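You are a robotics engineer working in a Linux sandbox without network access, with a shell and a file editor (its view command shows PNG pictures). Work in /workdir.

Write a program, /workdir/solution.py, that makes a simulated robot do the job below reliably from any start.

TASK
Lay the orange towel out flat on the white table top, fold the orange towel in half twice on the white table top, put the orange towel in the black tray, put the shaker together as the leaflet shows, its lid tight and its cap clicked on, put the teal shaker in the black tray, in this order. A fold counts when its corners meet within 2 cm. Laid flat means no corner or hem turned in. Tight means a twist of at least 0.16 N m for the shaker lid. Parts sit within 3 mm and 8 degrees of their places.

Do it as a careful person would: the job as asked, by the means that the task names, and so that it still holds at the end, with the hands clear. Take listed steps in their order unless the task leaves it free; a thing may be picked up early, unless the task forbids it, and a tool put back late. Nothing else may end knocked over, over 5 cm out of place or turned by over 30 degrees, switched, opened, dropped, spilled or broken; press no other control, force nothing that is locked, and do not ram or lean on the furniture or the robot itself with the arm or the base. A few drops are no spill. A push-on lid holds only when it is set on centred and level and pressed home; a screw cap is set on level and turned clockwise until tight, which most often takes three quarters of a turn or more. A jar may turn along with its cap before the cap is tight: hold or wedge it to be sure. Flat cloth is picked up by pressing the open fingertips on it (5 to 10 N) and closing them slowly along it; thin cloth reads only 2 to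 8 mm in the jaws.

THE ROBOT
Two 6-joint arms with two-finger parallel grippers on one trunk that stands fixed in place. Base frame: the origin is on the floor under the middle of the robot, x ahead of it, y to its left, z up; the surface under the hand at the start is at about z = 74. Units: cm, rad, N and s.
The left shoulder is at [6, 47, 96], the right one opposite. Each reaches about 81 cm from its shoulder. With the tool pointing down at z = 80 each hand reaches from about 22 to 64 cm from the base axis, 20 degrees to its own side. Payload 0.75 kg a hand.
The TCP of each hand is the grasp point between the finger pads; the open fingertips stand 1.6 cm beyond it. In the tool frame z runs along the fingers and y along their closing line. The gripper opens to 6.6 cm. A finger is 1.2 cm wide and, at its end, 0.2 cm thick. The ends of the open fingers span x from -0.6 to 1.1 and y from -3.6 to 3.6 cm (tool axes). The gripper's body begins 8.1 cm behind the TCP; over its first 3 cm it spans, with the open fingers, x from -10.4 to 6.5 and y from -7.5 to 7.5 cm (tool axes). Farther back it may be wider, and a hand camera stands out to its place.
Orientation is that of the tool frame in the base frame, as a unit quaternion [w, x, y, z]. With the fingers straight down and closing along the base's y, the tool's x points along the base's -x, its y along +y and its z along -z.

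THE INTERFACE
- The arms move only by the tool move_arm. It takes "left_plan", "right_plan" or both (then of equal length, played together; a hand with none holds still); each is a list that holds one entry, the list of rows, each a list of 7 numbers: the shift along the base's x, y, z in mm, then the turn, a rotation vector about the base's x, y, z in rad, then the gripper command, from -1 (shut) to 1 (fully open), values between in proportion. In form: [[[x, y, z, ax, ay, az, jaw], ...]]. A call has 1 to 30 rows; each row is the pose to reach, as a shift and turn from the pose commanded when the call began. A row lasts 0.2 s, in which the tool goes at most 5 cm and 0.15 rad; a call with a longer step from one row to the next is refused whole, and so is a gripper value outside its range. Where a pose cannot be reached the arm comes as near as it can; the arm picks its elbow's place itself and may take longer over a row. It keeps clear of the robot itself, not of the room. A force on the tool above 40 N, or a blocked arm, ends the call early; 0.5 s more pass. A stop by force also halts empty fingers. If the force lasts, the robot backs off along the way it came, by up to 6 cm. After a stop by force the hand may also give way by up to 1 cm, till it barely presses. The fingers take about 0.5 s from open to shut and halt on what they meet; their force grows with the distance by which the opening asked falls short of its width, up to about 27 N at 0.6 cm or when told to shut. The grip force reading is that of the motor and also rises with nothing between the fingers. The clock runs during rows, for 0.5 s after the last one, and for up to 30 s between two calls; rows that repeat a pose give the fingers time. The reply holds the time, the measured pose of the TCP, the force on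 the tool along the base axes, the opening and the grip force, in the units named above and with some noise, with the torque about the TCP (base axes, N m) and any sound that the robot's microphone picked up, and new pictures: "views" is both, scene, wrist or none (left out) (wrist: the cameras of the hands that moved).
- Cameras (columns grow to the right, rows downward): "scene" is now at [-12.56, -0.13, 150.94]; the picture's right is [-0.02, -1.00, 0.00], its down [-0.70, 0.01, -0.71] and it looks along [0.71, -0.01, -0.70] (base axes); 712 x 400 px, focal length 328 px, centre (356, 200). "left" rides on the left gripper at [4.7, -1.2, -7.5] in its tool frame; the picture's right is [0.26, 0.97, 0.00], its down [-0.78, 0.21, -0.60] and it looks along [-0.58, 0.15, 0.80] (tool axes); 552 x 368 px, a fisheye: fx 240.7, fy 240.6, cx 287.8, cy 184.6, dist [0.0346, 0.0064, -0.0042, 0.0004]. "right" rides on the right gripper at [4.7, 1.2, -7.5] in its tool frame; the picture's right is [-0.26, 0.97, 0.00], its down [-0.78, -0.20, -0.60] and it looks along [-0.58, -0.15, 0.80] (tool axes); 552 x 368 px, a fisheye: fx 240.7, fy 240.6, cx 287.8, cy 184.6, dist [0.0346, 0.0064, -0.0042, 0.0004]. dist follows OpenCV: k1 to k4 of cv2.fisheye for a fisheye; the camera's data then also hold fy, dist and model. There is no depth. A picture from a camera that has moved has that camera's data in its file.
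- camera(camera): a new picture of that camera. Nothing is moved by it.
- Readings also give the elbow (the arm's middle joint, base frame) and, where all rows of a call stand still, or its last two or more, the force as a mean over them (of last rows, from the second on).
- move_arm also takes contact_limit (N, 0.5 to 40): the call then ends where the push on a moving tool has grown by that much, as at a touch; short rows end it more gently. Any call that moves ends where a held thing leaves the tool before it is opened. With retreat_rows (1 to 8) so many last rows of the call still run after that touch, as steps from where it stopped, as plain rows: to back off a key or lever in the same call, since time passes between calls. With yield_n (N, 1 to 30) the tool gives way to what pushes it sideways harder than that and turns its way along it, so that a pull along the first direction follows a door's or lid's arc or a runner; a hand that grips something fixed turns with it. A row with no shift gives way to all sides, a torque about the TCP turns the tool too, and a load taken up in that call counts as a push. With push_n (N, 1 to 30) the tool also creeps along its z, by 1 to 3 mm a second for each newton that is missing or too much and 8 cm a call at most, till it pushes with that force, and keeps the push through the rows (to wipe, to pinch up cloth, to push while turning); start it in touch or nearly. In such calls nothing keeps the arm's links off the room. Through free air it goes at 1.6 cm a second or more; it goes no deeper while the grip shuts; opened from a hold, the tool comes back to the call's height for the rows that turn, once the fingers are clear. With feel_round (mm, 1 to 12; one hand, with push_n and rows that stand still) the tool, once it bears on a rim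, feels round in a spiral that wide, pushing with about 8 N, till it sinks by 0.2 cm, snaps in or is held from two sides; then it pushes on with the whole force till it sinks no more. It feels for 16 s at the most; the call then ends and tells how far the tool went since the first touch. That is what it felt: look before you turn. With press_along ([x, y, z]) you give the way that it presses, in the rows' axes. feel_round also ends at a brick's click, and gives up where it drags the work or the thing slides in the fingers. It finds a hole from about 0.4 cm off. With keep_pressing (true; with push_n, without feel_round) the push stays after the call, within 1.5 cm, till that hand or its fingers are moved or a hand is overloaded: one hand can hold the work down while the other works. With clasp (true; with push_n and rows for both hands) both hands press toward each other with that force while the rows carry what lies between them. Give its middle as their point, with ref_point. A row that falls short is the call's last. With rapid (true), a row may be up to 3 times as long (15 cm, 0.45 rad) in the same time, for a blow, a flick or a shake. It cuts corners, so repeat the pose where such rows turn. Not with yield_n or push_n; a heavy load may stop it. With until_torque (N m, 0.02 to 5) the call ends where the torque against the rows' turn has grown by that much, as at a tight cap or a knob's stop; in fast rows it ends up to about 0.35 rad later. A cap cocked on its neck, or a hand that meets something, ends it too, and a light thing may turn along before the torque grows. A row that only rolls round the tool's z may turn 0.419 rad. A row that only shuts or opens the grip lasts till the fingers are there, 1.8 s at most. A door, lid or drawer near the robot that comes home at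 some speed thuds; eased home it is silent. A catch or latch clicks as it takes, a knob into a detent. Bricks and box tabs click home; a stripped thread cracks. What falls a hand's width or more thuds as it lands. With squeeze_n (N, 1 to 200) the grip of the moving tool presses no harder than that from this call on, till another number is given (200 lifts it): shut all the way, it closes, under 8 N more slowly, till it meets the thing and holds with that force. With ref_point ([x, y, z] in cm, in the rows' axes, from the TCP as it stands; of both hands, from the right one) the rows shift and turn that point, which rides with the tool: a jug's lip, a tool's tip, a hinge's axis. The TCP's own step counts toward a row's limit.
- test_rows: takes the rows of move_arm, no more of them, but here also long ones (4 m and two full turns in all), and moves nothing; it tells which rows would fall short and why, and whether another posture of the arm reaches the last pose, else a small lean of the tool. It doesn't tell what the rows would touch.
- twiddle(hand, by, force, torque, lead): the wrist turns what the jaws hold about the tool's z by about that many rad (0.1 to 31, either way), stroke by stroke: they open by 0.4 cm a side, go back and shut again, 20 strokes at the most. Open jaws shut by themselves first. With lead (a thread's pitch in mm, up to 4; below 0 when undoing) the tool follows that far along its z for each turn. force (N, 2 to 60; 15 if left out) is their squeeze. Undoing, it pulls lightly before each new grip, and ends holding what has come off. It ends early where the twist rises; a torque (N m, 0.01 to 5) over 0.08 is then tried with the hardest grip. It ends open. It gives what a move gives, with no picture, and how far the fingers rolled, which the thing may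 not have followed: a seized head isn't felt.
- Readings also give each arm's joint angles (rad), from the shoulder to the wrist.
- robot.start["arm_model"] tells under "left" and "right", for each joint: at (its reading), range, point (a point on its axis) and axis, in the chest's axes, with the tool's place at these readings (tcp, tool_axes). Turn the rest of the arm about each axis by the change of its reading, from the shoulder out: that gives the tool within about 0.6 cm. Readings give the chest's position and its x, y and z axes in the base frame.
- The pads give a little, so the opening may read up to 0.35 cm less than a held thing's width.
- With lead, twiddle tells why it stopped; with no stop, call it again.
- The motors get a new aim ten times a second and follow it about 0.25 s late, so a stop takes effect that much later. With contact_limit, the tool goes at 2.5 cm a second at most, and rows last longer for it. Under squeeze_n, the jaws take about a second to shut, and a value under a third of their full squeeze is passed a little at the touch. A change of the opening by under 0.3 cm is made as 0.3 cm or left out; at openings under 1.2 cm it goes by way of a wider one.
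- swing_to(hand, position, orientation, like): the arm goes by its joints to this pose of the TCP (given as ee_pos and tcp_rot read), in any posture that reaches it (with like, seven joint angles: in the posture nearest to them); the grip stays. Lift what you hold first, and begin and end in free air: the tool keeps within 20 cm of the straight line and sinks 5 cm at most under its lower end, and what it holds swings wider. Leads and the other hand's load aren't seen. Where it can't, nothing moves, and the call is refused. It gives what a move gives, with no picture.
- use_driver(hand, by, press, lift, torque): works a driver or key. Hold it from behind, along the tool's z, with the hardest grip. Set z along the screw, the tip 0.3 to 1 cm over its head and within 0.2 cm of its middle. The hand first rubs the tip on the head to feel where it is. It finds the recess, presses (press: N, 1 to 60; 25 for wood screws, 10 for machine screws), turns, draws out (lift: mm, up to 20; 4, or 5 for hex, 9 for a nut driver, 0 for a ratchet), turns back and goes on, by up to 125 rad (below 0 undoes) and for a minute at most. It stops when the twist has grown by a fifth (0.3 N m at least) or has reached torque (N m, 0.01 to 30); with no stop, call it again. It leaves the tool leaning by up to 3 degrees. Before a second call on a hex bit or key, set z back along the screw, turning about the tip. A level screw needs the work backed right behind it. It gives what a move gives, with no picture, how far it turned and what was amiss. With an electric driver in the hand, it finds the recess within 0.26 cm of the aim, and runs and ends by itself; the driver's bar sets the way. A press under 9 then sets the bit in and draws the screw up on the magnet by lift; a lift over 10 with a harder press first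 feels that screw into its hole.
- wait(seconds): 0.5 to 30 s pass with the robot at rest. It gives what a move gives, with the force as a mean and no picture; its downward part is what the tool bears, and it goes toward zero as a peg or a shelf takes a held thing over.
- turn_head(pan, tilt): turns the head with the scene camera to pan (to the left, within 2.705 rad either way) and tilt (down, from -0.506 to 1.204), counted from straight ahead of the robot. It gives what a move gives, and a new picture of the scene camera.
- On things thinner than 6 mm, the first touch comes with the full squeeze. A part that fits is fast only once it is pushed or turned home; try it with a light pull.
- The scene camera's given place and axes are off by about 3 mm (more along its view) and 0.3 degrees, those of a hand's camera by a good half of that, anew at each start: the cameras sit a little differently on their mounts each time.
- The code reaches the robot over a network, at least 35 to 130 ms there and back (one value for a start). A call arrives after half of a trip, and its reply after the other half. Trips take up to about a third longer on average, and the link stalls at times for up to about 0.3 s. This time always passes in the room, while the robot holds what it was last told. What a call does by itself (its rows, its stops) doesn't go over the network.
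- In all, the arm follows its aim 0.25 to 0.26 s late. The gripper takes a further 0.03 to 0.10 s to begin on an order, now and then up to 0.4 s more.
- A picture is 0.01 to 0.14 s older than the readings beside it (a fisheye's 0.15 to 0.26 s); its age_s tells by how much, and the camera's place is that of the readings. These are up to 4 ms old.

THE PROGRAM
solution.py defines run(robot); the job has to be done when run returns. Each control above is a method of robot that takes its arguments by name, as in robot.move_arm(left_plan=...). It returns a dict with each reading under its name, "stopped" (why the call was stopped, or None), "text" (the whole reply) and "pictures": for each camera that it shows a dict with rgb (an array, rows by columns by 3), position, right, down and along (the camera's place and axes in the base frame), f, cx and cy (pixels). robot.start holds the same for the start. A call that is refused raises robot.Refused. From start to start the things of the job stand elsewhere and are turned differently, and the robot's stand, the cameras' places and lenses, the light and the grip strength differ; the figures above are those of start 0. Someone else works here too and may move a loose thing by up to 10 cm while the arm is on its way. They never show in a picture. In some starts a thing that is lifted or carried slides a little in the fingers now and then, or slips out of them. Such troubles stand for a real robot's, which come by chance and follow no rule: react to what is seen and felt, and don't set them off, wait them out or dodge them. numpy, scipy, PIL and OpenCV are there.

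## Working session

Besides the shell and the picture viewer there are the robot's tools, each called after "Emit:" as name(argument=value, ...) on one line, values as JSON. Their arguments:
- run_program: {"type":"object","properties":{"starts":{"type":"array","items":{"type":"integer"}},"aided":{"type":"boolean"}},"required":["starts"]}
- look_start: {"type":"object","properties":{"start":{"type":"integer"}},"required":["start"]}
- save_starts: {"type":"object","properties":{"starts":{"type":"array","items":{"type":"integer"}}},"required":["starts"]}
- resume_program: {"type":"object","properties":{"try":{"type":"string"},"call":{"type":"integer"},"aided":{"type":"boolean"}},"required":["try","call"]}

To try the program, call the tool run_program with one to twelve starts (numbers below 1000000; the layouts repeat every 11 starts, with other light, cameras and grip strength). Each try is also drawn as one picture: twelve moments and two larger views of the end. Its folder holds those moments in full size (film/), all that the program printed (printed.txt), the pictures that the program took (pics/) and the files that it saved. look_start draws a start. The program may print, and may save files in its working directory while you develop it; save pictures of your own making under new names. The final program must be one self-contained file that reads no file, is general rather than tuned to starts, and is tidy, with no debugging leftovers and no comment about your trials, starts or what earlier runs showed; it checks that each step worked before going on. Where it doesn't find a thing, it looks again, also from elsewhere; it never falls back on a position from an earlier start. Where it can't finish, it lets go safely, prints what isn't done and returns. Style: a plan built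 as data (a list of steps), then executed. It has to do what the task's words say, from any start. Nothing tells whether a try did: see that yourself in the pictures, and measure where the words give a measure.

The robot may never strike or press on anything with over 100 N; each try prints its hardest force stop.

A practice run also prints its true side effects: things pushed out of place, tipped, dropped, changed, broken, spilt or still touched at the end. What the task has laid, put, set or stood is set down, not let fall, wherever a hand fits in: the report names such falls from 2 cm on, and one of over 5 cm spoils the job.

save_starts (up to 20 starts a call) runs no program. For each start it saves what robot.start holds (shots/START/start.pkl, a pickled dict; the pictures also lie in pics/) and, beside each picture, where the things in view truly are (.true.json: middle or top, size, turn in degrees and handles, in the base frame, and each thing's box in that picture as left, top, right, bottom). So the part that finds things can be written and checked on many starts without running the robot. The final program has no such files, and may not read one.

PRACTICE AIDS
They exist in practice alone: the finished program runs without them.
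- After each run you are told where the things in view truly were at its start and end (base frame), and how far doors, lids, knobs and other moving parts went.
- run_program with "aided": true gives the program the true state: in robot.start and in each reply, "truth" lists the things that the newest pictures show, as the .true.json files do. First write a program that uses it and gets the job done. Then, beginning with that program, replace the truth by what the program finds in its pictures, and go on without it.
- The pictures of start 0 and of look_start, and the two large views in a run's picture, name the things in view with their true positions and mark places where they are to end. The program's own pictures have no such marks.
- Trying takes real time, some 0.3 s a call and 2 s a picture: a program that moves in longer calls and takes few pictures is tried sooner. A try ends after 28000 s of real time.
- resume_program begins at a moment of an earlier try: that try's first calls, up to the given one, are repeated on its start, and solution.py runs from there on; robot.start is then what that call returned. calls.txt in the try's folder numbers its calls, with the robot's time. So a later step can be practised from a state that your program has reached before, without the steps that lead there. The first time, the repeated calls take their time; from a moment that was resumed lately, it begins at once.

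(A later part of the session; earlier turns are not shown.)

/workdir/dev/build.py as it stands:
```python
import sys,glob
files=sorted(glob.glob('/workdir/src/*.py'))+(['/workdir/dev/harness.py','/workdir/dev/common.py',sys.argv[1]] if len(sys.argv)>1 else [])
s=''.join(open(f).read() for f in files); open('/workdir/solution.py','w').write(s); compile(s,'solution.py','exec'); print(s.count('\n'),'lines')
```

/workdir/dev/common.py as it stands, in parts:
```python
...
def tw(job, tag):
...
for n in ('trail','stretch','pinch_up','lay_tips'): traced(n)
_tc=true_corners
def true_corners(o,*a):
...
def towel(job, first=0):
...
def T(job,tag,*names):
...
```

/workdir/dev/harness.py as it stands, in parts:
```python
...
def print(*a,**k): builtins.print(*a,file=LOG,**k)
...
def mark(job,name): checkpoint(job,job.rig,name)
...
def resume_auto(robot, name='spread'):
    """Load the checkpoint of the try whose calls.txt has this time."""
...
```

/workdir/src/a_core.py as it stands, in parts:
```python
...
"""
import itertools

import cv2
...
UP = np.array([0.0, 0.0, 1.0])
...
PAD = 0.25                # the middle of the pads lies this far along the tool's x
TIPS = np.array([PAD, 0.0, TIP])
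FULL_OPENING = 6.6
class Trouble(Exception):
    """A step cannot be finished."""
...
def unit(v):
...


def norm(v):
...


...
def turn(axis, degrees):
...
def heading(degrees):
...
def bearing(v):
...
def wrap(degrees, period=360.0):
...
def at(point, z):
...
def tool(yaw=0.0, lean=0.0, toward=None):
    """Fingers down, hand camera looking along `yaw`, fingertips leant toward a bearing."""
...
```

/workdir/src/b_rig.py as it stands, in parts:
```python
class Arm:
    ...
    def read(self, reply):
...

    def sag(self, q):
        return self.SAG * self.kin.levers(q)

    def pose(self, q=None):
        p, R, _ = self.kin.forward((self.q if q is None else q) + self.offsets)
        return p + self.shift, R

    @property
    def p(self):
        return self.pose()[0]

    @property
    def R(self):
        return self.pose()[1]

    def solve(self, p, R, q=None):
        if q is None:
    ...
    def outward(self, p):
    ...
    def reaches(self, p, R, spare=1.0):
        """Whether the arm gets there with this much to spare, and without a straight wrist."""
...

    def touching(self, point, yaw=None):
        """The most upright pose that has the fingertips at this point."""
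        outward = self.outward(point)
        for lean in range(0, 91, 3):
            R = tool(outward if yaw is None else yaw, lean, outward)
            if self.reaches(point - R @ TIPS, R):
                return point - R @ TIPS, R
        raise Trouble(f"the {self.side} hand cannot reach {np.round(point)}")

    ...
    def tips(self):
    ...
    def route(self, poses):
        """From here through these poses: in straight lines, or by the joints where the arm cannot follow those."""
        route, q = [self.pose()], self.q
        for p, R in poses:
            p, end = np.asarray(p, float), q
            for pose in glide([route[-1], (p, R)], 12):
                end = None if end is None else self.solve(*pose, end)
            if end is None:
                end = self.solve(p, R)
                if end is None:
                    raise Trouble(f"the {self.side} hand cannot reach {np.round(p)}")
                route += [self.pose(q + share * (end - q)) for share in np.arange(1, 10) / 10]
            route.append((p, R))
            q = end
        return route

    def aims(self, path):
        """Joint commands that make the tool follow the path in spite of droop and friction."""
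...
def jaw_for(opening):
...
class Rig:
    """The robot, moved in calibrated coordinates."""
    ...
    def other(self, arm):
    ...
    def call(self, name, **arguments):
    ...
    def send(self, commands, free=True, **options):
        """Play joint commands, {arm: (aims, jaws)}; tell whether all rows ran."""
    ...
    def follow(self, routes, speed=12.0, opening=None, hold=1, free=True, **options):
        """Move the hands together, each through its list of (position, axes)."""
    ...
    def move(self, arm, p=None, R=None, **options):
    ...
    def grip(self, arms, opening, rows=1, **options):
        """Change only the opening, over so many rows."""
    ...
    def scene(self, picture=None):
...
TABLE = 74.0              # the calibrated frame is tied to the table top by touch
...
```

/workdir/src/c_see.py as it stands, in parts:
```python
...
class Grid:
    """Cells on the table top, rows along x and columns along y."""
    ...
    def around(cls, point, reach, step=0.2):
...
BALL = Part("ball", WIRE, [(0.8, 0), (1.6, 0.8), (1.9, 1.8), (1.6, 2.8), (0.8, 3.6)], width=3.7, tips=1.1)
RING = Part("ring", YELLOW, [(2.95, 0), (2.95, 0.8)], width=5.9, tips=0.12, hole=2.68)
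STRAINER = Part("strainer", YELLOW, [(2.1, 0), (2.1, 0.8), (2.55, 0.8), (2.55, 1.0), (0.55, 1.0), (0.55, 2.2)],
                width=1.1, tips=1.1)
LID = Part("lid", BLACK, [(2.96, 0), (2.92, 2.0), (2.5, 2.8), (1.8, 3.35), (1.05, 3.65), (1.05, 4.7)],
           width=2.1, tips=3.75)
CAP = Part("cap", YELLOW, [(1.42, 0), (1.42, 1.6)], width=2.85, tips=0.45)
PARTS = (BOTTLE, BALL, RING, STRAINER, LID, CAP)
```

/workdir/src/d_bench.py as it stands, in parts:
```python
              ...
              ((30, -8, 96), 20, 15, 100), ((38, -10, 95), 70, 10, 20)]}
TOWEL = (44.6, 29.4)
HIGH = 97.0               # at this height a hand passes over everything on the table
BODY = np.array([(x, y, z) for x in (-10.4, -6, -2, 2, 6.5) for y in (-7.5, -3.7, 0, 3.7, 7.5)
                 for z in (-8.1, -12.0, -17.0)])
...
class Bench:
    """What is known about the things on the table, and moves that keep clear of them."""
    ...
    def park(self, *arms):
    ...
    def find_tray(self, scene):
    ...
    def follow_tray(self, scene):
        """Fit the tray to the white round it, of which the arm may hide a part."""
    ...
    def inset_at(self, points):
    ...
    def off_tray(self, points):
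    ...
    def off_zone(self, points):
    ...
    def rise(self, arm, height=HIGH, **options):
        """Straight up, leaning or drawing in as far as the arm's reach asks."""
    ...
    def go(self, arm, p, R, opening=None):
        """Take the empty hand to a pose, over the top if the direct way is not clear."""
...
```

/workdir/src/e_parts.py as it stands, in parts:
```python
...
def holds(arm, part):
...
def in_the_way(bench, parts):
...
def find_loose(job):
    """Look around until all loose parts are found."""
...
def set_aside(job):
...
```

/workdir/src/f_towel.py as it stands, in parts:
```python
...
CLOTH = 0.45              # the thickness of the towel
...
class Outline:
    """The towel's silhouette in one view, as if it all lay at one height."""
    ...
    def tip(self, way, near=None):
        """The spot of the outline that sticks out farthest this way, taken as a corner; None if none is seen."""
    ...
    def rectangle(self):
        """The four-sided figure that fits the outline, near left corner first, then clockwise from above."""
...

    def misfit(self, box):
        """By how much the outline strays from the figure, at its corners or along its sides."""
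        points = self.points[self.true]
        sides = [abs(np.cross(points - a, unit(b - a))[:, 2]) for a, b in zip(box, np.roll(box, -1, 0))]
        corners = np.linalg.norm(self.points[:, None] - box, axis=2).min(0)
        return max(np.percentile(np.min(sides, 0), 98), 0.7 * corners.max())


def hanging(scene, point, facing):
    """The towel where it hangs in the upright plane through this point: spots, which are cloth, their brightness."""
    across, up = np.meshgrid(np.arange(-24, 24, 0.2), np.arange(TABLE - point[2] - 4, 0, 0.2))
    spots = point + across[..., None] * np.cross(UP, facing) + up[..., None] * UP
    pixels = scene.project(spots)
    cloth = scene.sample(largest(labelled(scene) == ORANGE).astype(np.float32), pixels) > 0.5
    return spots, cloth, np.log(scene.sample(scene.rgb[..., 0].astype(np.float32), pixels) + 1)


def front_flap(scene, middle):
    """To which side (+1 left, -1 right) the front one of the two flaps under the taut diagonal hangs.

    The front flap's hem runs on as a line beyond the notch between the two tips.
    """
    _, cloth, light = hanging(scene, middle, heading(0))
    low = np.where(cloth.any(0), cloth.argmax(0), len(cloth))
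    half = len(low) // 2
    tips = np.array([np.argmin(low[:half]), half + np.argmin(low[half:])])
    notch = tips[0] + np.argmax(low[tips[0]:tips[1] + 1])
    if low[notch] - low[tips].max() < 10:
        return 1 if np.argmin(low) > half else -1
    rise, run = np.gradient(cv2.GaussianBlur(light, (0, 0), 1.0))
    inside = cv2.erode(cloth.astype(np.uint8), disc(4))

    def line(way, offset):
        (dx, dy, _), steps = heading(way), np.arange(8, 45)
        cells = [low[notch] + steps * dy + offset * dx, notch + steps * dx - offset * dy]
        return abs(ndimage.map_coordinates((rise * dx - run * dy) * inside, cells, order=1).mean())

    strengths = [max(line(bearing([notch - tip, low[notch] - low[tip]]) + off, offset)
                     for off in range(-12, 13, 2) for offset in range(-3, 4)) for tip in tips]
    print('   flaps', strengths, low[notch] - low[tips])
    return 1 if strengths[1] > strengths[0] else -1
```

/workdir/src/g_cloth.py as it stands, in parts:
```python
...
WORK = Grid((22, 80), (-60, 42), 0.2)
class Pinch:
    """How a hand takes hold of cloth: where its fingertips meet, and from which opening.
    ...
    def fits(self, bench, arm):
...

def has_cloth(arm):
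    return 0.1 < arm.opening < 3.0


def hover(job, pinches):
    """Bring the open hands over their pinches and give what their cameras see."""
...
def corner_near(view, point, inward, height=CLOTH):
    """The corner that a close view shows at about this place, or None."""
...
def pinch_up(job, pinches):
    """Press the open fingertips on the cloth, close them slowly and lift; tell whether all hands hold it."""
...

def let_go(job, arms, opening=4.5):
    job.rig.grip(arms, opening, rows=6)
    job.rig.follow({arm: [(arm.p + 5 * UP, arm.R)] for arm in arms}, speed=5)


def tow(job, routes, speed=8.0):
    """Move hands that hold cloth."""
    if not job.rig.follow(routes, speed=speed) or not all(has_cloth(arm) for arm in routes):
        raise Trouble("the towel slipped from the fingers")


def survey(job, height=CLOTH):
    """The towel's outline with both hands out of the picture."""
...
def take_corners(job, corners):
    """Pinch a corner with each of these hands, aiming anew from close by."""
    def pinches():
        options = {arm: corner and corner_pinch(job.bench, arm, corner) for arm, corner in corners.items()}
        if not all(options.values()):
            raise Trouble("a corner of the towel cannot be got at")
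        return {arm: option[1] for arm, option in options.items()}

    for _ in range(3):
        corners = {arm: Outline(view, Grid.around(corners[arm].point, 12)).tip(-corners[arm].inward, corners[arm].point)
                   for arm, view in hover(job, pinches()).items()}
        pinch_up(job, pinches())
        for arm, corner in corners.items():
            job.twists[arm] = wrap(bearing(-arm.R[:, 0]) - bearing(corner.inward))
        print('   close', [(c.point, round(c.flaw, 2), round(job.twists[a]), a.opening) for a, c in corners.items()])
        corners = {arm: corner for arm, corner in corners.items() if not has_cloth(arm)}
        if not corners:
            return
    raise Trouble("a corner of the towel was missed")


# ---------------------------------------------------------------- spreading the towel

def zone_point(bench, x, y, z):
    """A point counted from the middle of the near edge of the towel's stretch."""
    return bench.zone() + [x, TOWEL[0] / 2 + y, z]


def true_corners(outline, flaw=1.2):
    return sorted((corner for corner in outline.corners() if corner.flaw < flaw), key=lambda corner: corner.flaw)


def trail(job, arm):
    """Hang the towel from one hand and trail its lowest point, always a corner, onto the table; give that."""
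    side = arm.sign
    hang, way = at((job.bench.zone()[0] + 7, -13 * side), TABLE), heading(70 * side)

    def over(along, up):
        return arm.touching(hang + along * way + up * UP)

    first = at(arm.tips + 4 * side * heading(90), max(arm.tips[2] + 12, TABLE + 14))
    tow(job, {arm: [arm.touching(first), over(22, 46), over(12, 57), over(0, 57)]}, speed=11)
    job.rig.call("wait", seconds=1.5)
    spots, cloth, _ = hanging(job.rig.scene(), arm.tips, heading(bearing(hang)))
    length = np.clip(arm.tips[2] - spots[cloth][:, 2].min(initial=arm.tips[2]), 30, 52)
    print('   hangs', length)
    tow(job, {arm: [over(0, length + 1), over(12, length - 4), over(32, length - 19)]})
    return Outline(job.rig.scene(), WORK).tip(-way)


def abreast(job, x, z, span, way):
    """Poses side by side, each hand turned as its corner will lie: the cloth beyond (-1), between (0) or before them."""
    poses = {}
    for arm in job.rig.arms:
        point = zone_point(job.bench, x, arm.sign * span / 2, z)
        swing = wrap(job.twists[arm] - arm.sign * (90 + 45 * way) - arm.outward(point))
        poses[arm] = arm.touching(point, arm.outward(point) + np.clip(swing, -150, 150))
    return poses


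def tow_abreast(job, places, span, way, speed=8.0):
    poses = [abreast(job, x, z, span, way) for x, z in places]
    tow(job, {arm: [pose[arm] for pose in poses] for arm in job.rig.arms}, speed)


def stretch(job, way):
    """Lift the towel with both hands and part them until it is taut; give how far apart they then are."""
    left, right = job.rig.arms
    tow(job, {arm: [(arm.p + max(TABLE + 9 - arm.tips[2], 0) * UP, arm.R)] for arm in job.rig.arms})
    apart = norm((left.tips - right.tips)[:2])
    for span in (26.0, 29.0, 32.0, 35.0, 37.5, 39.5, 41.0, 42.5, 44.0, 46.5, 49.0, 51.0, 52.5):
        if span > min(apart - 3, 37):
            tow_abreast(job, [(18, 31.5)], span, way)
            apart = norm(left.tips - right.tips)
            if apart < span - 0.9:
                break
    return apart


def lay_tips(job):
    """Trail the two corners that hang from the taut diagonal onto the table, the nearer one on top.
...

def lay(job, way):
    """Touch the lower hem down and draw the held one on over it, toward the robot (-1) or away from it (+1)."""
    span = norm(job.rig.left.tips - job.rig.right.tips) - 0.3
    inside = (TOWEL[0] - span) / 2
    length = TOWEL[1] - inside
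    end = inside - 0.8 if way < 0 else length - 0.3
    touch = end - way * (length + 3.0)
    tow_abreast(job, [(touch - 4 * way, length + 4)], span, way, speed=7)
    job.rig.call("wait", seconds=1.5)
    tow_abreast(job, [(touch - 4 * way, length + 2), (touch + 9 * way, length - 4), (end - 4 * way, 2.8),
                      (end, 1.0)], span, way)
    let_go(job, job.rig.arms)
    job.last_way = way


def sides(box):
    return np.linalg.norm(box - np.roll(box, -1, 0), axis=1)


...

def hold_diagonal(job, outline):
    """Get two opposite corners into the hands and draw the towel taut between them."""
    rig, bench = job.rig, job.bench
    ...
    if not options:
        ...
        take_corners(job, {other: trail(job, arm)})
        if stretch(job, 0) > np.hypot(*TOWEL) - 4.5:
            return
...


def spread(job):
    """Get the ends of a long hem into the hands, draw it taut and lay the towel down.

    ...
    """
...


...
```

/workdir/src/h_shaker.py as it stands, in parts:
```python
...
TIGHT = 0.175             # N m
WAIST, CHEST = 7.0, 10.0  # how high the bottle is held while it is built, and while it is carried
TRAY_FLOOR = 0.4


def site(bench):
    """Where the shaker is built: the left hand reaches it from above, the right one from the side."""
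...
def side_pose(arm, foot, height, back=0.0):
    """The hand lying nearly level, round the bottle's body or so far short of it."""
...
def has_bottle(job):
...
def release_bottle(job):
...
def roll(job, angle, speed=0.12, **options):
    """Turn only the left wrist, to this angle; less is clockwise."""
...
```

View /workdir/tmp/m.png

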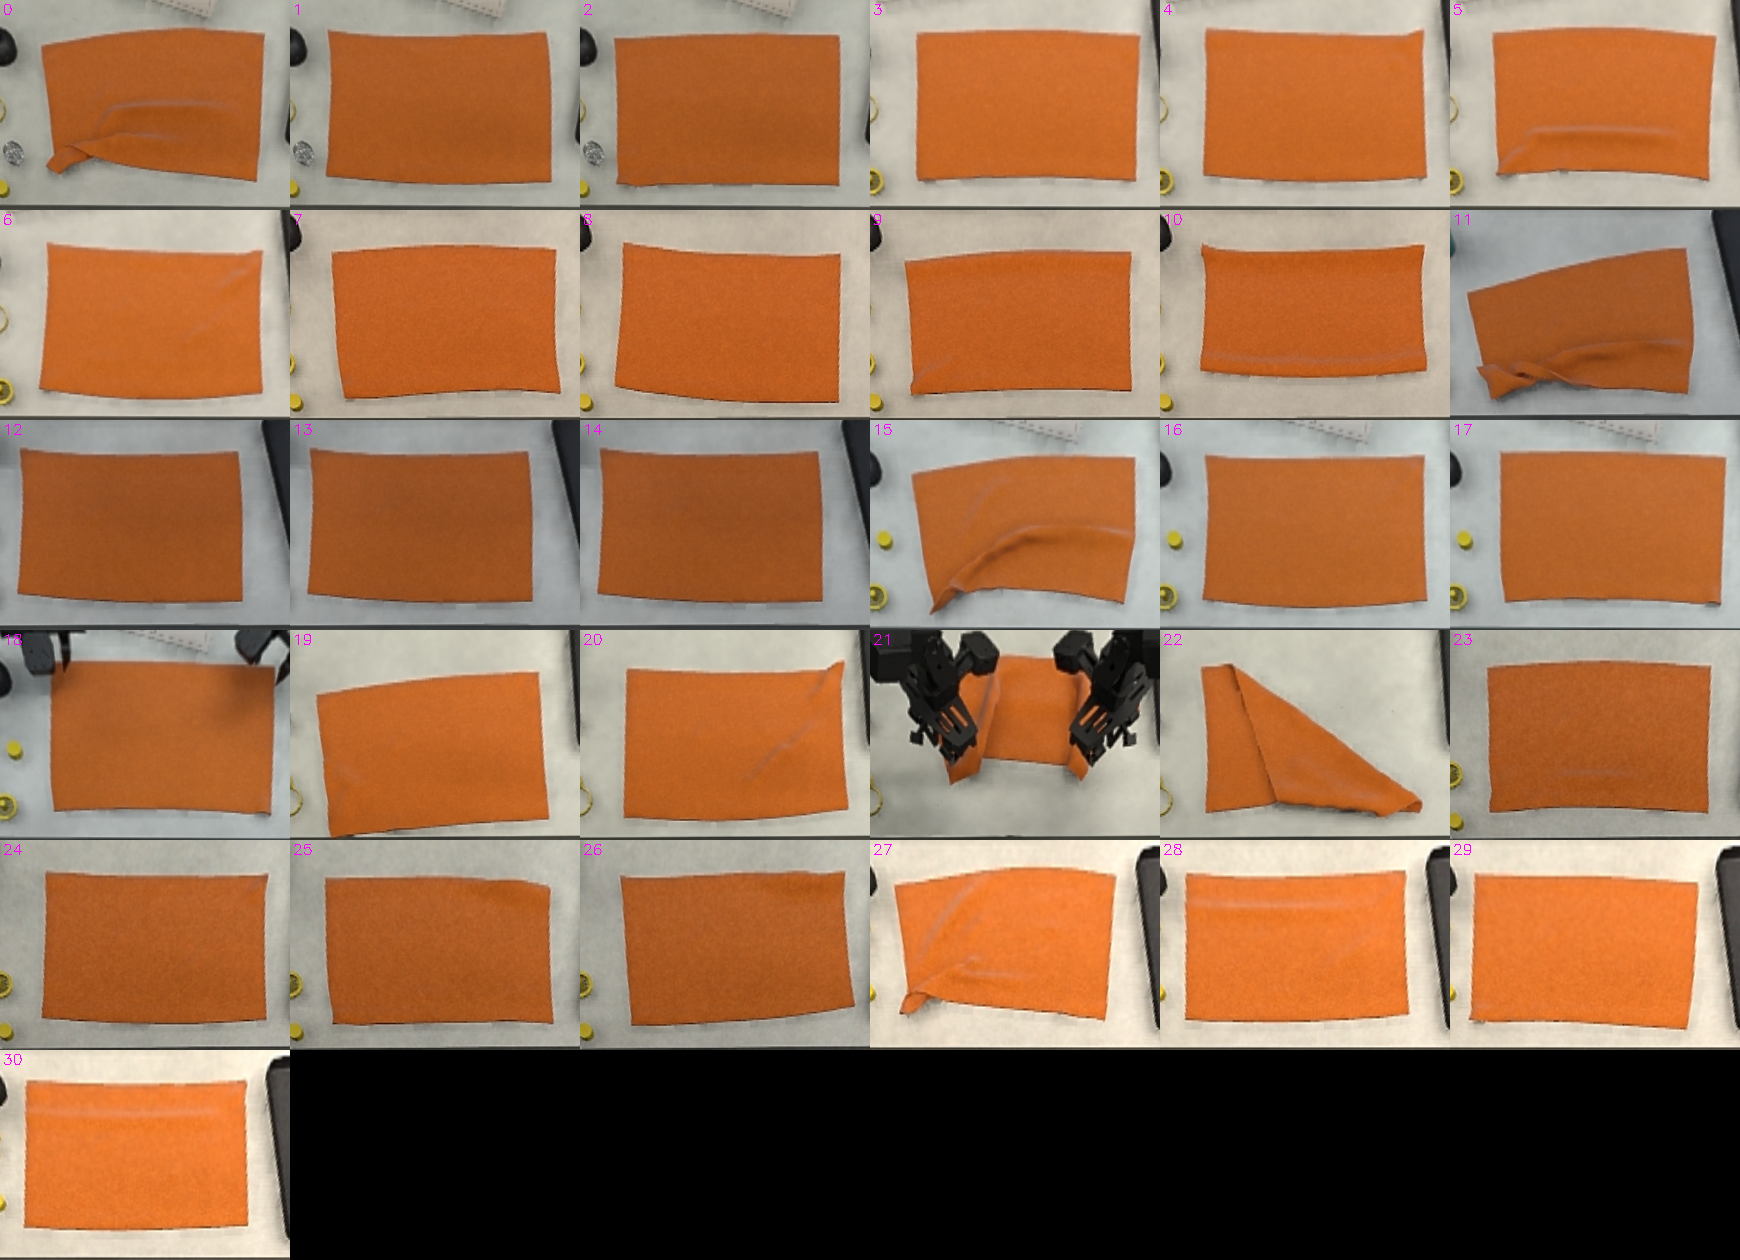

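```bash
cd /workdir && cp -r src bak/src_ctx7 && python3 - <<'E'
import re
p='src/b_rig.py'; s=open(p).read()
old=s[s.index('    def touching(self, point, yaw=None):'):s.index('    @property\n    def tips(self):')]
new='''    def reaching(self, point, R):
        """The pose that has the fingertips at this point: these axes, leant outward as far as the reach asks."""
        for lean in range(0, 91, 3):
            leant = turn(heading(self.outward(point) - 90), lean) @ R
            if self.reaches(point - leant @ TIPS, leant):
                return point - leant @ TIPS, leant
        raise Trouble(f"the {self.side} hand cannot reach {np.round(point)}")

    def touching(self, point, yaw=None, lean=0.0, toward=0.0):
        """The pose that has the fingertips at this point, leant toward a bearing as far as the reach allows."""
        yaw = self.outward(point) if yaw is None else yaw
        for angle in np.arange(lean, 0, -3):
            R = tool(yaw, angle, toward)
            if self.reaches(point - R @ TIPS, R):
                return point - R @ TIPS, R
        return self.reaching(point, tool(yaw))

'''
s=s.replace(old,new)
s=s.replace('''                end = self.solve(p, R)
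                if end is None:
''','''                end = next((way for way in (self.solve(p, R), self.solve(p, R, q)) if way is not None), None)
                if end is None:
''')
open(p,'w').write(s)

p='src/f_towel.py'; s=open(p).read()
old=s[s.index('    def misfit(self, box):'):s.index('def hanging(')]
new='''    def four_corners(self):
        """The corners of that figure as the outline itself shows them; None where it shows no square one."""
        box, corners = self.rectangle(), self.corners()
        return [min((corner for corner in corners if norm(corner.point - point) < 4 and corner.flaw < 1.2),
                    key=lambda corner: corner.flaw, default=None) for point in box] if box is not None else [None] * 4

    def box(self):
        """The places of the four corners, or None unless all are seen."""
        corners = self.four_corners()
        return np.array([corner.point for corner in corners]) if all(corners) else None


'''
s=s.replace(old,new).replace("    print('   flaps', strengths, low[notch] - low[tips])\n","")
open(p,'w').write(s)

p='src/g_cloth.py'; s=open(p).read()
s=s[:s.index('def sides(box):')]+s[s.index('def hold_diagonal('):s.index('def spread(job):')]
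s=s.replace('''def has_cloth(arm):''','''def hem_pinch(bench, arm, corner, inward):
    """A pinch across the long hem, just beside this hand's corner of it; None if there is none."""
    along = np.cross(UP, inward) * -arm.sign * np.sign(inward[0])
    pinches = (Pinch(corner + 2.0 * inward + 1.5 * along, tool(bearing(along), lean), 3.6, 1.2 * inward)
               for lean in range(0, 30, 2))
    return next((pinch for pinch in pinches if pinch.fits(bench, arm)), None)


def has_cloth(arm):''')
old=s[s.index('def let_go('):s.index('def tow(')]
s=s.replace(old,'''def let_go(job, arms, opening=4.5, onward=np.zeros(3)):
    """Open slowly, the lower finger keeping its height, then slip out from under the hem and rise."""
    shares = np.arange(1, 7) / 6
    job.rig.send({arm: (arm.aims([(arm.p + share * (opening / 2 * abs(arm.R[2, 1]) * UP + 0.5 * onward), arm.R, None)
                                  for share in shares]), [jaw_for(share * opening) for share in shares])
                  for arm in arms})
    job.rig.follow({arm: [arm.reaching(arm.tips + out * onward + up * UP, arm.R) for out, up in ((2.0, 1), (2.5, 6))]
                    for arm in arms}, speed=4)


''')
s=s.replace('''        print('   close', [(c.point, round(c.flaw, 2), round(job.twists[a]), a.opening) for a, c in corners.items()])\n''','')
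s=s.replace('''    raise Trouble("a corner of the towel was missed")

''','''    raise Trouble("a corner of the towel was missed")


def take_hem(job, ends, inward):
    """Pinch a long hem beside both of its corners, aiming anew from close by."""
    def pinches():
        options = {arm: hem_pinch(job.bench, arm, point, inward) for arm, point in ends.items()}
        if not all(options.values()):
            raise Trouble("a hem of the towel cannot be got at")
        return options

    across = unit(ends[job.rig.left] - ends[job.rig.right])
    seen = {arm: corner_near(view, ends[arm], unit(inward - arm.sign * across))
            for arm, view in hover(job, pinches()).items()}
    if not all(seen.values()):
        raise Trouble("a corner of the towel is not where it was seen")
    ends = {arm: corner.point for arm, corner in seen.items()}
    if not pinch_up(job, pinches()):
        raise Trouble("a hem of the towel was missed")
    job.twists = {arm: -45 * arm.sign for arm in ends}

''',1)
s=s.replace("    print('   hangs', length)\n","")
old=s[s.index('def abreast('):s.index('def stretch(')]
s=s.replace(old,'''def tow_abreast(job, places, span, way, speed=8.0):
    """Move both hands through (x, z, lean), each turned as its corner will lie: the cloth between (0) or beyond (1)."""
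    routes = {arm: [] for arm in job.rig.arms}
    for arm, (x, z, *lean) in itertools.product(routes, places):
        point = zone_point(job.bench, x, arm.sign * span / 2, z)
        swing = wrap(job.twists[arm] - arm.sign * (90 - 45 * way) - arm.outward(point))
        routes[arm].append(arm.touching(point, arm.outward(point) + np.clip(swing, -150, 150), *lean))
    tow(job, routes, speed)


''')
old=s[s.index('def lay(job, way):'):s.index('def hold_diagonal(')]
s=s.replace(old,'''def lay(job, lean):
    """Draw the held hem taut, touch the lower one down and draw the held one on over it, toward the robot."""
    span = stretch(job, 1) - 0.3
    if not TOWEL[0] - 9 < span < TOWEL[0] + 1:
        raise Trouble("the hands do not hold a long hem")
    inside = max((TOWEL[0] - span) / 2, 1.0)
    length, end = TOWEL[1] - inside, inside - 0.8 + 0.04 * lean
    touch = end + length + 3.0
    tow_abreast(job, [(touch + 4, length + 4)], span, 1, speed=7)
    job.rig.call("wait", seconds=1.5)
    tow_abreast(job, [(touch + 4, length + 2), (touch - 9, length - 4), (end + 4, 2.8, lean), (end, 1.0, lean)], span, 1)
    let_go(job, job.rig.arms, 4.5, heading(180) * (lean > 0))


''')
s+='''def clean_hems(job, outline):
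    """The long hems that can be taken as the towel lies, the near one first: (ends, the way inward)."""
    (left, right), corners = job.rig.arms, outline.four_corners()
    for a, b, way in ((corners[0], corners[3], 1), (corners[1], corners[2], -1)):
        if a and b and TOWEL[0] - 2.1 < norm(a.point - b.point) < TOWEL[0] + 1.2 and a.point[1] > b.point[1] + 35:
            ends, inward = {left: a.point, right: b.point}, way * np.cross(unit(a.point - b.point), UP)
            if all(hem_pinch(job.bench, arm, point, inward) for arm, point in ends.items()):
                yield ends, inward


def spread(job):
    """Get the ends of a long hem into the hands and lay the towel down from them."""
    outline = survey(job)
    hem = next(clean_hems(job, outline), None) if job.relaid < 3 else None
    job.relaid = job.relaid + 1 if hem else 0
    if hem:
        take_hem(job, *hem)
    else:
        hold_diagonal(job, outline)
        take_corners(job, lay_tips(job))
    lay(job, 25 if hem else 0)


def sides(box):
    return np.linalg.norm(box - np.roll(box, -1, 0), axis=1)


def axes_of(box):
    """The ways ahead and to the left along the towel."""
    across = unit(box[0] + box[1] - box[2] - box[3])
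    return np.cross(across, UP), across


def measures(outline, depth, length):
    """Whether the outline is an oblong whose sides lie within these limits."""
    box = outline.box()
    return box is not None and all(low < side < high for side, (low, high) in zip(sides(box), [depth, length] * 2))


def is_flat(job):
    outline = survey(job)
    return (measures(outline, (28.0, 30.5), (42.5, 45.8)) and outline.area > 1245
            and job.bench.off_zone(outline.box()).max() < 3.5 and job.bench.inset_at(outline.box()).min() > 0.5)


def drop_cloth(job):
    """Lower whatever cloth the hands hold onto the table and let it go."""
    arms = [arm for arm in job.rig.arms if has_cloth(arm)]
    high = [arm for arm in arms if arm.tips[2] > TABLE + 6]
    if high:
        job.rig.follow({arm: [arm.touching(zone_point(job.bench, x, 12 * arm.sign * (len(arms) - 1), z))
                              for x, z in ((22, min(arm.tips[2] - TABLE, 25)), (6, 3))] for arm in high}, speed=8)
    if arms:
        let_go(job, arms)


# ---------------------------------------------------------------- folding the towel

SKEW = 1.0                # the first fold's upper layer lies this far left, as the second fold takes up less of it
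SIDE = 6.6
LEAN2 = 55


class Flap:
    """The part of the towel that a hand turns over onto a corner."""

    def __init__(self, arm, corner, onward, inward, aside, half, layers, leans):
        self.arm, self.corner, self.layers = arm, corner, layers
        self.onward, self.inward = onward, inward       # the way the flap goes, and along its hem from the corner
        self.aside, self.half = aside, half             # from the corner to the fingers, and to the fold
        self.leans = leans                              # of the hand: over the fold, halfway down, at the end
        self.reach = half - 3.2                         # the cloth between the fold and the fingertips

    def pose(self, along, up, lean):
        point = self.corner + self.aside * self.inward + (along - self.half) * self.onward + up * UP
        return self.arm.touching(point, bearing(self.inward), lean, bearing(-self.onward))

    def rising(self):
        arc = ((-0.75, 0.35, 0.0), (-0.55, 0.65, 0.0), (-0.3, 0.85, 0.5), (0.0, 0.95, 1.0))[self.layers - 1:]
        return [self.pose(along * self.reach, up * self.reach, share * self.leans[0]) for along, up, share in arc]

    def halfway(self):
        reach = self.reach + 1.2 * self.layers
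        return [self.pose(0.55 * reach, 0.6 * reach, self.leans[1])]

    def falling(self):
        return [self.pose(0.85 * self.reach, 0.3 * self.reach + 0.6 * self.layers, 0.8 * self.leans[2]),
                self.pose(self.reach + 0.3, 0.6 + 0.8 * self.layers, self.leans[2])]

    def excess(self, view):
        """Find the corner anew, and tell by how much the part that lies still exceeds a half."""
        grid = Grid.around(self.corner - 0.5 * self.half * self.onward, 0.5 * self.half + 9)
        corner = Outline(view, grid, self.layers * CLOTH).tip(unit(self.onward - self.inward), self.corner)
        fold = Outline(view, grid, 2 * self.layers * CLOTH).tip(unit(-self.onward - 0.5 * self.inward),
                                                                self.corner - self.half * self.onward)
        if corner is None or fold is None:
            return 0.0
        self.corner = corner.point
        return (corner.point - fold.point) @ self.onward - self.half


def turn_over(job, flaps, view_for):
    """Lift the flaps over, roll the fold on until it halves the towel, and lay them down."""
    tow(job, {flap.arm: flap.rising() for flap in flaps}, speed=6)
    for flap in flaps:
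        flap.excess(view_for(flap.arm))
    for _ in range(4):
        tow(job, {flap.arm: flap.halfway() for flap in flaps}, speed=5)
        excesses = [flap.excess(view_for(flap.arm)) for flap in flaps]
        for flap, excess in zip(flaps, excesses):
            flap.reach += excess if max(excesses) < 0.15 else np.clip(0.9 * excess, 0, 1.5)
        if max(excesses) < 0.15:
            break
    tow(job, {flap.arm: flap.falling() for flap in flaps}, speed=5)
    let_go(job, [flap.arm for flap in flaps], 3.0 + 0.5 * flaps[0].layers, flaps[0].onward)


def seen_box(job, layers):
    box = survey(job, layers * CLOTH).box()
    if box is None:
        raise Trouble("the towel's corners are not to be made out")
    return box


def fold_lengthwise(job):
    """Both hands take the far corners and lay them on the near ones."""
    rig, box = job.rig, seen_box(job, 1)
    ahead, across = axes_of(box)
    take_hem(job, {rig.left: box[1], rig.right: box[2]}, -ahead)
    outline = Outline(rig.scene(), WORK)
    flaps = []
    for arm, point in ((rig.left, box[0]), (rig.right, box[3])):
        corner = outline.tip(unit(arm.sign * across - ahead), point)
        flaps.append(Flap(arm, corner.point if corner else point, -ahead, -arm.sign * across, 1.55 - arm.sign * SKEW,
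                          14.5, 1, (0, 14, 28)))
    turn_over(job, flaps, rig.look)


def is_strip(job):
    return measures(survey(job, 2 * CLOTH), (13.4, 15.3), (42.5, 46.3))


def take_end(job, corner, ahead, across, side, depth, opening, layers):
    """Pinch all layers of the towel's right end, so far from its near corner, aiming anew from close by."""
    arm = job.rig.right

    def pinch(point):
        return {arm: Pinch(point + side * ahead + depth * across, tool(bearing(ahead), 12, bearing(across)),
                           opening, 0.57 * depth * across)}

    seen = corner_near(hover(job, pinch(corner))[arm], corner, unit(ahead + across), layers * CLOTH)
    if seen is None:
        raise Trouble("the end of the towel is not where it was seen")
    if not pinch_up(job, pinch(seen.point)) or arm.opening < 0.14 * layers:
        raise Trouble("the end of the towel was missed")


def fold_crosswise(job):
    """The right hand takes the strip's end, draws the other end within its reach, and lays the one on the other."""
    rig, arm, box = job.rig, job.rig.right, seen_box(job, 2)
    ahead, across = axes_of(box)
    take_end(job, box[3], ahead, across, SIDE, 2.3, 4.2, 2)
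    start = at(arm.tips, TABLE)
    tow(job, {arm: [arm.touching(start - back * across + up * UP, bearing(ahead))
                    for back, up in ((1, 6), (7, 10), (18, 12))]}, speed=6)
    corner = Outline(rig.scene(), WORK, 2 * CLOTH).tip(unit(across - ahead), box[0] - 20 * across)
    if corner is None:
        raise Trouble("the left end of the towel is not to be seen")
    turn_over(job, [Flap(arm, corner.point, across, ahead, SIDE - 0.3, 22.0, 2, (LEAN2, LEAN2, 18))], lambda _: rig.scene())


def is_folded(job):
    return measures(survey(job, 3 * CLOTH), (13.4, 16.3), (20.5, 23.5))


def stow_towel(job):
    """Lift the folded towel by its last fold and lay it in the near half of the tray."""
    rig, bench, arm, box = job.rig, job.bench, job.rig.right, seen_box(job, 3)
    bench.find_tray(rig.scene())
    ahead, across = axes_of(box)
    take_end(job, box[3], ahead, across, norm(box[2] - box[3]) / 2, 2.8, 6.0, 4)
    start = at(arm.tips, TABLE)
    tow(job, {arm: [arm.touching(start + over * across + up * UP, bearing(ahead))
                    for over, up in ((1, 8), (5, 17), (7, 27))]}, speed=6)

    def over_tray(places, speed):
        middle, along, length, _ = bench.tray
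        spine = middle - (length / 2 - 6.0) * heading(along)
        tow(job, {arm: [arm.touching(spine + out * heading(along) + up * UP, along - 90) for out, up in places]}, speed)

    bench.follow_tray(rig.scene())
    over_tray([(22, 27)], 8)
    rig.call("wait", seconds=1.5)
    over_tray([(21.5, 22.5), (14, 18), (5.5, 10), (0, 2.6)], 6)
    let_go(job, [arm], 5.0, -0.3 * heading(bench.tray[1]))


def towel_in_tray(job):
    outline = survey(job, TRAY_FLOOR + 3 * CLOTH)
    job.bench.find_tray(job.rig.scene())
    return 270 < outline.area < 420 and job.bench.off_tray(outline.points).max() < 0
'''
s=s.replace("stretch(job, 0)","stretch(job, 0)")
open(p,'w').write(s)
E
sed -i 's/^TRAY_FLOOR = 0.4$//' src/h_shaker.py
python3 - <<'E'
p='/workdir/src/d_bench.py'; s=open(p).read()
s=s.replace("TOWEL = (44.6, 29.4)\n","TOWEL = (44.6, 29.4)\nTRAY_FLOOR = 0.4\n"); open(p,'w').write(s)
p='/workdir/src/h_shaker.py'; s=open(p).read()
s=s.replace("while it is carried\n\n\n\ndef","while it is carried\n\n\ndef"); open(p,'w').write(s)
p='/workdir/src/a_core.py'; s=open(p).read()
s=s.replace("import itertools\n","import collections\nimport functools\nimport itertools\n"); open(p,'w').write(s)
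E
cat > src/i_plan.py <<'E'


# ---------------------------------------------------------------- the plan

class Job:
    """The robot, the bench, and how far the work has got."""

    def __init__(self, robot):
        self.rig = Rig(robot)
        self.bench = Bench(self.rig)
        self.twists = {}          # arm: how far its hand is turned against the corner that it holds
        self.relaid = 0           # how often in a row the towel was laid anew from a hem
        self.held = None          # the part in the left hand, its foot and its axes in the tool frame
        self.fitted = []
        self.mouth = None         # the bottle's mouth in the frame of the right hand, which holds it
        self.eye = None           # the bearing that the ring's eye is to have
        self.empty = None         # how bright the empty bottle's floor looks
        self.screwed = 0.0        # how far the lid has been turned
        self.twist = 0.0          # the twist that it took in the end

    def loose(self):
        return [part for part in PARTS if part not in self.fitted]


def parts_found(job):
    find_loose(job)
    return all(part in job.bench.places for part in PARTS)


def has_room(job):
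    return parts_found(job) and not in_the_way(job.bench, PARTS)


def drop_part(job):
    """Stand the part that the left hand still holds on the table, and open that hand."""
    rig, arm = job.rig, job.rig.left
    if job.held and holds(arm, job.held[0]):
        set_aside(job)
    job.held = None
    rig.grip([arm], FULL_OPENING, rows=4)
    job.bench.rise(arm)


# A step is tried until its check holds, and `tidy` frees the hands after a try that broke off.
# If a failed try has also undone the step before, the work goes back to the step numbered `back`.
Step = collections.namedtuple("Step", "name do check tidy tries back", defaults=(4, None))


def fitting(part):
    return Step(f"put the {part.name} in its place", functools.partial(fit, part=part),
                functools.partial(sits, part=part), drop_part)


PLAN = [
    Step("find the table, the tray and the parts", calibrate, parts_found, drop_part, 2),
    Step("clear a stretch of the table", make_room, has_room, drop_part, 12),
    Step("lay the towel out flat", spread, is_flat, drop_cloth, 20),
    Step("fold the towel lengthwise", fold_lengthwise, is_strip, drop_cloth, 8, back=1),
    Step("fold the towel crosswise", fold_crosswise, is_folded, drop_cloth, 6, back=1),
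    Step("put the towel in the tray", stow_towel, towel_in_tray, drop_cloth, 4, back=1),
    Step("stand the bottle within reach of both hands", stand_bottle, at_site, drop_part),
    fitting(BALL),
    fitting(RING),
    fitting(STRAINER),
    fitting(LID),
    Step("screw the lid tight", screw_lid, lid_is_tight, drop_part, 3),
    fitting(CAP),
    Step("put the shaker in the tray", stow_shaker, shaker_in_tray, drop_shaker, 3),
]


def attempt(job, *actions):
    """Do these in turn; give what the last one tells, or None if one of them breaks off."""
    try:
        return [action(job) for action in actions][-1]
    except Trouble as trouble:
        print(f"trouble: {trouble}")
        return None


def execute(job, plan, index=0):
    """Work through the plan; give the steps that are not done."""
    tried = collections.Counter()
    while index < len(plan) and tried[index] < plan[index].tries:
        step = plan[index]
        tried[index] += 1
        if attempt(job, step.do, step.check):
            print(f"done: {step.name}")
            index += 1
        else:
            attempt(job, step.tidy)
            if step.back is not None and not attempt(job, plan[index - 1].check):
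                index = step.back
    return plan[index:]


def clear_hands(job):
    if has_bottle(job):
        release_bottle(job)
    job.bench.park(*job.rig.arms)


def run(robot):
    job = Job(robot)
    left_over = execute(job, PLAN)
    attempt(job, clear_hands)
    for step in left_over:
        print(f"not done: {step.name}")
E
cat >> src/h_shaker.py <<'E'


def drop_shaker(job):
    """Stand the shaker down if the right hand still holds it, and take that hand away."""
    arm = job.rig.right
    if has_bottle(job):
        foot = at(arm.p + PAD * arm.R[:, 0], TABLE)
        job.rig.move(arm, *side_pose(arm, foot, min(arm.p[2] - TABLE, CHEST - 0.7)), speed=2, free=False)
    release_bottle(job)
E
grep -n "last_way\|misfit\|lies_as\|abreast(" src/*.py dev/common.py
```

```text
src/g_cloth.py:185:def tow_abreast(job, places, span, way, speed=8.0):
src/g_cloth.py:202:            tow_abreast(job, [(18, 31.5)], span, way)
src/g_cloth.py:218:    tow_abreast(job, [(-3.0, 30.0)], span, 0)
src/g_cloth.py:220:    tow_abreast(job, [(-2.5, 25.0), (7.0, 20.5), (20.0, 13.5)], span, 0)
src/g_cloth.py:235:    tow_abreast(job, [(touch + 4, length + 4)], span, 1, speed=7)
src/g_cloth.py:237:    tow_abreast(job, [(touch + 4, length + 2), (touch - 9, length - 4), (end + 4, 2.8, lean), (end, 1.0, lean)], span, 1)
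src/g_cloth.py:256:        tow_abreast(job, [(14, 31.5)], 24, 0)
dev/common.py:17:_la=lies_as
dev/common.py:18:def lies_as(o,*a):
dev/common.py:19:    b=o.rectangle(); print('   box',b[:,:2].round(1).tolist(),sides(b),'misfit %.2f'%o.misfit(b),'area',o.area); return _la(o,*a)
```

```bash
cd /workdir && sed -i 's/arm.opening < 0.14 \* layers/arm.opening < 0.19 * layers/' src/g_cloth.py && python3 - <<'E'
p='dev/common.py'; s=open(p).read()
s=s[:s.index('_tc=true_corners')]+'''Job.relaid=0; Job.empty=None; Job.screwed=0.0; Job.twist=0.0; Bench.eye=None
def gaps(job):
    c=np.array(job.rig.robot.truth['orange towel']['own_corners'])[:,:2]
    return np.sort([norm(a-b) for a,b in itertools.combinations(c,2)])
_me=measures
def measures(o,*a):
    b=o.box(); print('   box',None if b is None else (b[:,:2].round(1).tolist(),sides(b)),[c and round(float(c.flaw),2) for c in o.four_corners()],'area %.0f'%o.area); return _me(o,*a)
_ex=Flap.excess
def excess(s,v):
    e=_ex(s,v); print('     K',s.corner[:2],'reach %.2f excess %.2f'%(s.reach,e)); return e
Flap.excess=excess
_lg=let_go
def let_go(job,*a,**k): tw(job,'before_let_go'); _lg(job,*a,**k); tw(job,'let_go')
LOOSE=[]
def logged(step):
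    name=getattr(step.do,'__name__',None) or step.do.keywords['part'].name
    def check(job):
        ok=step.check(job); tw(job,name) if name in('spread','fold_lengthwise','fold_crosswise','stow_towel') else T(job,name,name)
        line='CHECK %s %s c%d t%.0f'%(name,ok,job.rig.robot.n,job.rig.reply.get('time',0))
        if name in('fold_lengthwise','fold_crosswise','stow_towel'): line+=' gaps %s'%gaps(job)[:2 if name=='fold_lengthwise' else 6]
        if name=='spread': line+=' open %s'%job.rig.robot.truth['orange towel']['lies_open']
        print(line)
        if ok or name in LOOSE: mark(job,name)
        return ok or name in LOOSE
    return step._replace(check=check)
def steps(job,first=0,last=99):
    print('LEFT',[s.name for s in execute(job,[logged(s) for s in PLAN[:last+1]],first)])
def variant(robot,n): return int(round(100*robot.start['left_ee_pos'][0]))%n
'''+s[s.index('def run(robot):'):]
open(p,'w').write(s)
E
cat > dev/x7.py <<'E'
def main(robot):
    LOOSE[:]=['fold_lengthwise','fold_crosswise','stow_towel']
    job=resume_auto(robot); steps(job,3,5)
E
python3 dev/build.py dev/x7.py
```

```text
2471 lines
```

Emit:
resume_program(try="027_start0", call=262, aided=true)

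```text
start 0: the program ran to its end; ended at 593 s after 2 calls; force stops 1, the hardest at 40 N; side effects: none; picture: runs/043_start0/film.png
truly, at the start (base frame, cm): orange towel middle [62.5, 12.7, 76.5], its own corners [[65.9, 21.6, 74.3], [59.9, 7.1, 74.3], [56.5, -2.1, 74.3], [67.2, 23.5, 74.3]], 24% lying open; white table top top [59.5, -9.0, 74.0], turned -90.0 degrees; black tray top [52.1, -42.5, 74.4], turned -99.0 degrees; teal shaker middle [49.6, 15.8, 81.5], turned -106.0 degrees; whisk ball middle [41.0, 9.6, 75.8], turned -88.0 degrees; yellow strainer middle [34.0, 34.8, 75.1], turned -79.0 degrees; carry ring middle [44.3, 30.1, 74.4], turned 16.0 degrees; shaker lid middle [54.9, 27.5, 76.3], turned 87.0 degrees; spout cap middle [35.7, 11.7, 74.8], turned 89.0 degrees; blue tap lever middle [42.7, 44.7, 74.8], turned -90.0 degrees; white tap lever middle [51.7, 44.7, 74.8], turned -90.0 degrees; orange seal cup middle [41.5, 51.8, 74.6], turned -90.0 degrees; coil spring middle [46.5, 51.7, 74.7], turned -90.0 degrees; screw bonnet middle [52.5, 50.8, 74.8], turned 90.0 degrees
truly, at the end (base frame, cm): orange towel middle [43.3, -1.5, 74.3], its own corners [[28.3, 20.4, 74.8], [28.5, -23.8, 74.3], [58.2, -23.5, 74.3], [57.4, 21.2, 74.3]], 100% lying open; white table top top [59.5, -9.0, 74.0], turned -90.0 degrees; black tray top [52.1, -42.5, 74.4], turned -99.0 degrees; teal shaker middle [58.9, 34.7, 81.5], turned -94.0 degrees; whisk ball middle [33.7, 24.6, 75.8], turned -109.0 degrees; yellow strainer middle [34.0, 34.8, 75.1], turned -79.0 degrees; carry ring middle [44.3, 30.1, 74.4], turned 16.0 degrees; shaker lid middle [54.9, 27.5, 76.3], turned 87.0 degrees; spout cap middle [27.2, 27.2,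 74.8], turned 81.0 degrees; shaker leaflet middle [77.0, 3.1, 87.3], turned -108.0 degrees; white tap lever middle [51.7, 44.7, 74.8], turned -90.0 degrees; blue tap lever middle [42.7, 44.7, 74.8], turned -90.0 degrees; screw bonnet middle [52.5, 50.8, 74.8], turned 90.0 degrees; coil spring middle [46.5, 51.7, 74.7], turned -90.0 degrees; folded blue t-shirt middle [44.5, -72.7, 79.2], turned -90.0 degrees; orange seal cup middle [41.5, 51.8, 74.6], turned -90.0 degrees
AttributeError: 'Rig' object has no attribute 'heard'
```

```bash
cd /workdir; cut -c1-220 runs/043*/log.txt
```

```text
resumed /workdir/runs/027_start0/ck_spread.pkl 262 262 0.0
Traceback (most recent call last):
  File "solution.py", line 2464, in run
    try: main(robot)
         ~~~~^^^^^^^
  File "solution.py", line 2471, in main
    job=resume_auto(robot); steps(job,3,5)
                            ~~~~~^^^^^^^^^
  File "solution.py", line 2461, in steps
    print('LEFT',[s.name for s in execute(job,[logged(s) for s in PLAN[:last+1]],first)])
                                  ~~~~~~~^^^^^^^^^^^^^^^^^^^^^^^^^^^^^^^^^^^^^^^^^^^^^^
  File "solution.py", line 2311, in execute
    if attempt(job, step.do, step.check):
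       ~~~~~~~^^^^^^^^^^^^^^^^^^^^^^^^^^
  File "solution.py", line 2299, in attempt
    return [action(job) for action in actions][-1]
            ~~~~~~^^^^^
  File "solution.py", line 1746, in fold_lengthwise
    take_hem(job, {rig.left: box[1], rig.right: box[2]}, -ahead)
    ~~~~~~~~^^^^^^^^^^^^^^^^^^^^^^^^^^^^^^^^^^^^^^^^^^^^^^^^^^^^
  File "solution.py", line 1503, in take_hem
    for arm, view in hover(job, pinches()).items()}
                     ~~~~~^^^^^^^^^^^^^^^^
  File "solution.py", line 1422, in hover
    job.bench.go(arm, pinch.start() + 6 * UP, pinch.R, opening=FULL_OPENING)
    ~~~~~~~~~~~~^^^^^^^^^^^^^^^^^^^^^^^^^^^^^^^^^^^^^^^^^^^^^^^^^^^^^^^^^^^^
  File "solution.py", line 988, in go
    return self.rig.move(arm, p, R, speed=16, opening=opening)
           ~~~~~~~~~~~~~^^^^^^^^^^^^^^^^^^^^^^^^^^^^^^^^^^^^^^
  File "solution.py", line 396, in move
    return self.follow({arm: [pose]}, **options)
           ~~~~~~~~~~~^^^^^^^^^^^^^^^^^^^^^^^^^^
  File "solution.py", line 386, in follow
    return self.send(commands, free, **options)
           ~~~~~~~~~^^^^^^^^^^^^^^^^^^^^^^^^^^^
  File "solution.py", line 361, in send
    stopped = self.call("move_arm", **plans, **options)["stopped"]
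              ~~~~~~~~~^^^^^^^^^^^^^^^^^^^^^^^^^^^^^^^^
  File "solution.py", line 2412, in call
    r=_call(s,name,**k); n=s.robot.n
  File "solution.py", line 349, in call
    self.heard += str(self.reply.get("heard") or "")
    ^^^^^^^^^^
AttributeError: 'Rig' object has no attribute 'heard'
```

```bash
cd /workdir && sed -i 's/^Job.relaid=0;/Rig.heard=""; Job.relaid=0;/' dev/common.py && python3 dev/build.py dev/x7.py
```

```text
2471 lines
```

Emit:
resume_program(try="027_start0", call=262, aided=true)

```text
start 0: the program ran to its end; ended at 740 s after 85 calls; force stops 0; side effects: none; picture: runs/044_start0/film.png
truly, at the start (base frame, cm): orange towel middle [62.5, 12.7, 76.5], its own corners [[65.9, 21.6, 74.3], [59.9, 7.1, 74.3], [56.5, -2.1, 74.3], [67.2, 23.5, 74.3]], 24% lying open; white table top top [59.5, -9.0, 74.0], turned -90.0 degrees; black tray top [52.1, -42.5, 74.4], turned -99.0 degrees; teal shaker middle [49.6, 15.8, 81.5], turned -106.0 degrees; whisk ball middle [41.0, 9.6, 75.8], turned -88.0 degrees; yellow strainer middle [34.0, 34.8, 75.1], turned -79.0 degrees; carry ring middle [44.3, 30.1, 74.4], turned 16.0 degrees; shaker lid middle [54.9, 27.5, 76.3], turned 87.0 degrees; spout cap middle [35.7, 11.7, 74.8], turned 89.0 degrees; blue tap lever middle [42.7, 44.7, 74.8], turned -90.0 degrees; white tap lever middle [51.7, 44.7, 74.8], turned -90.0 degrees; orange seal cup middle [41.5, 51.8, 74.6], turned -90.0 degrees; coil spring middle [46.5, 51.7, 74.7], turned -90.0 degrees; screw bonnet middle [52.5, 50.8, 74.8], turned 90.0 degrees
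truly, at the end (base frame, cm): orange towel middle [48.2, -41.4, 75.7], its own corners [[58.6, -35.5, 74.7], [59.2, -36.2, 76.8], [60.7, -38.2, 75.7], [60.2, -36.5, 75.5]], 26% lying open; white table top top [59.5, -9.0, 74.0], turned -90.0 degrees; black tray top [52.1, -42.5, 74.4], turned -99.0 degrees; teal shaker middle [58.9, 34.7, 81.5], turned -94.0 degrees; whisk ball middle [33.7, 24.6, 75.8], turned -109.0 degrees; yellow strainer middle [34.0, 34.8, 75.1], turned -79.0 degrees; carry ring middle [44.3, 30.1, 74.4], turned 16.0 degrees; shaker lid middle [54.9, 27.5, 76.3], turned 87.0 degrees; spout cap middle [27.2, 27.2, 74.8], turned 81.0 degrees; orange seal cup middle [41.5, 57.3, 74.6], turned -90.0 degrees; orange seal cup middle [41.5, 51.8, 74.6], turned -90.0 degrees; folded blue t-shirt middle [44.5, -72.7, 79.2], turned -90.0 degrees; blue tap lever middle [42.7, 44.7, 74.8], turned -90.0 degrees; folded blue t-shirt middle [44.5, -73.2, 77.1], turned -89.0 degrees; folded blue t-shirt middle [44.5, -72.7, 75.0], turned -91.0 degrees; screw bonnet middle [52.5, 57.8, 74.8], turned 90.0 degrees
```

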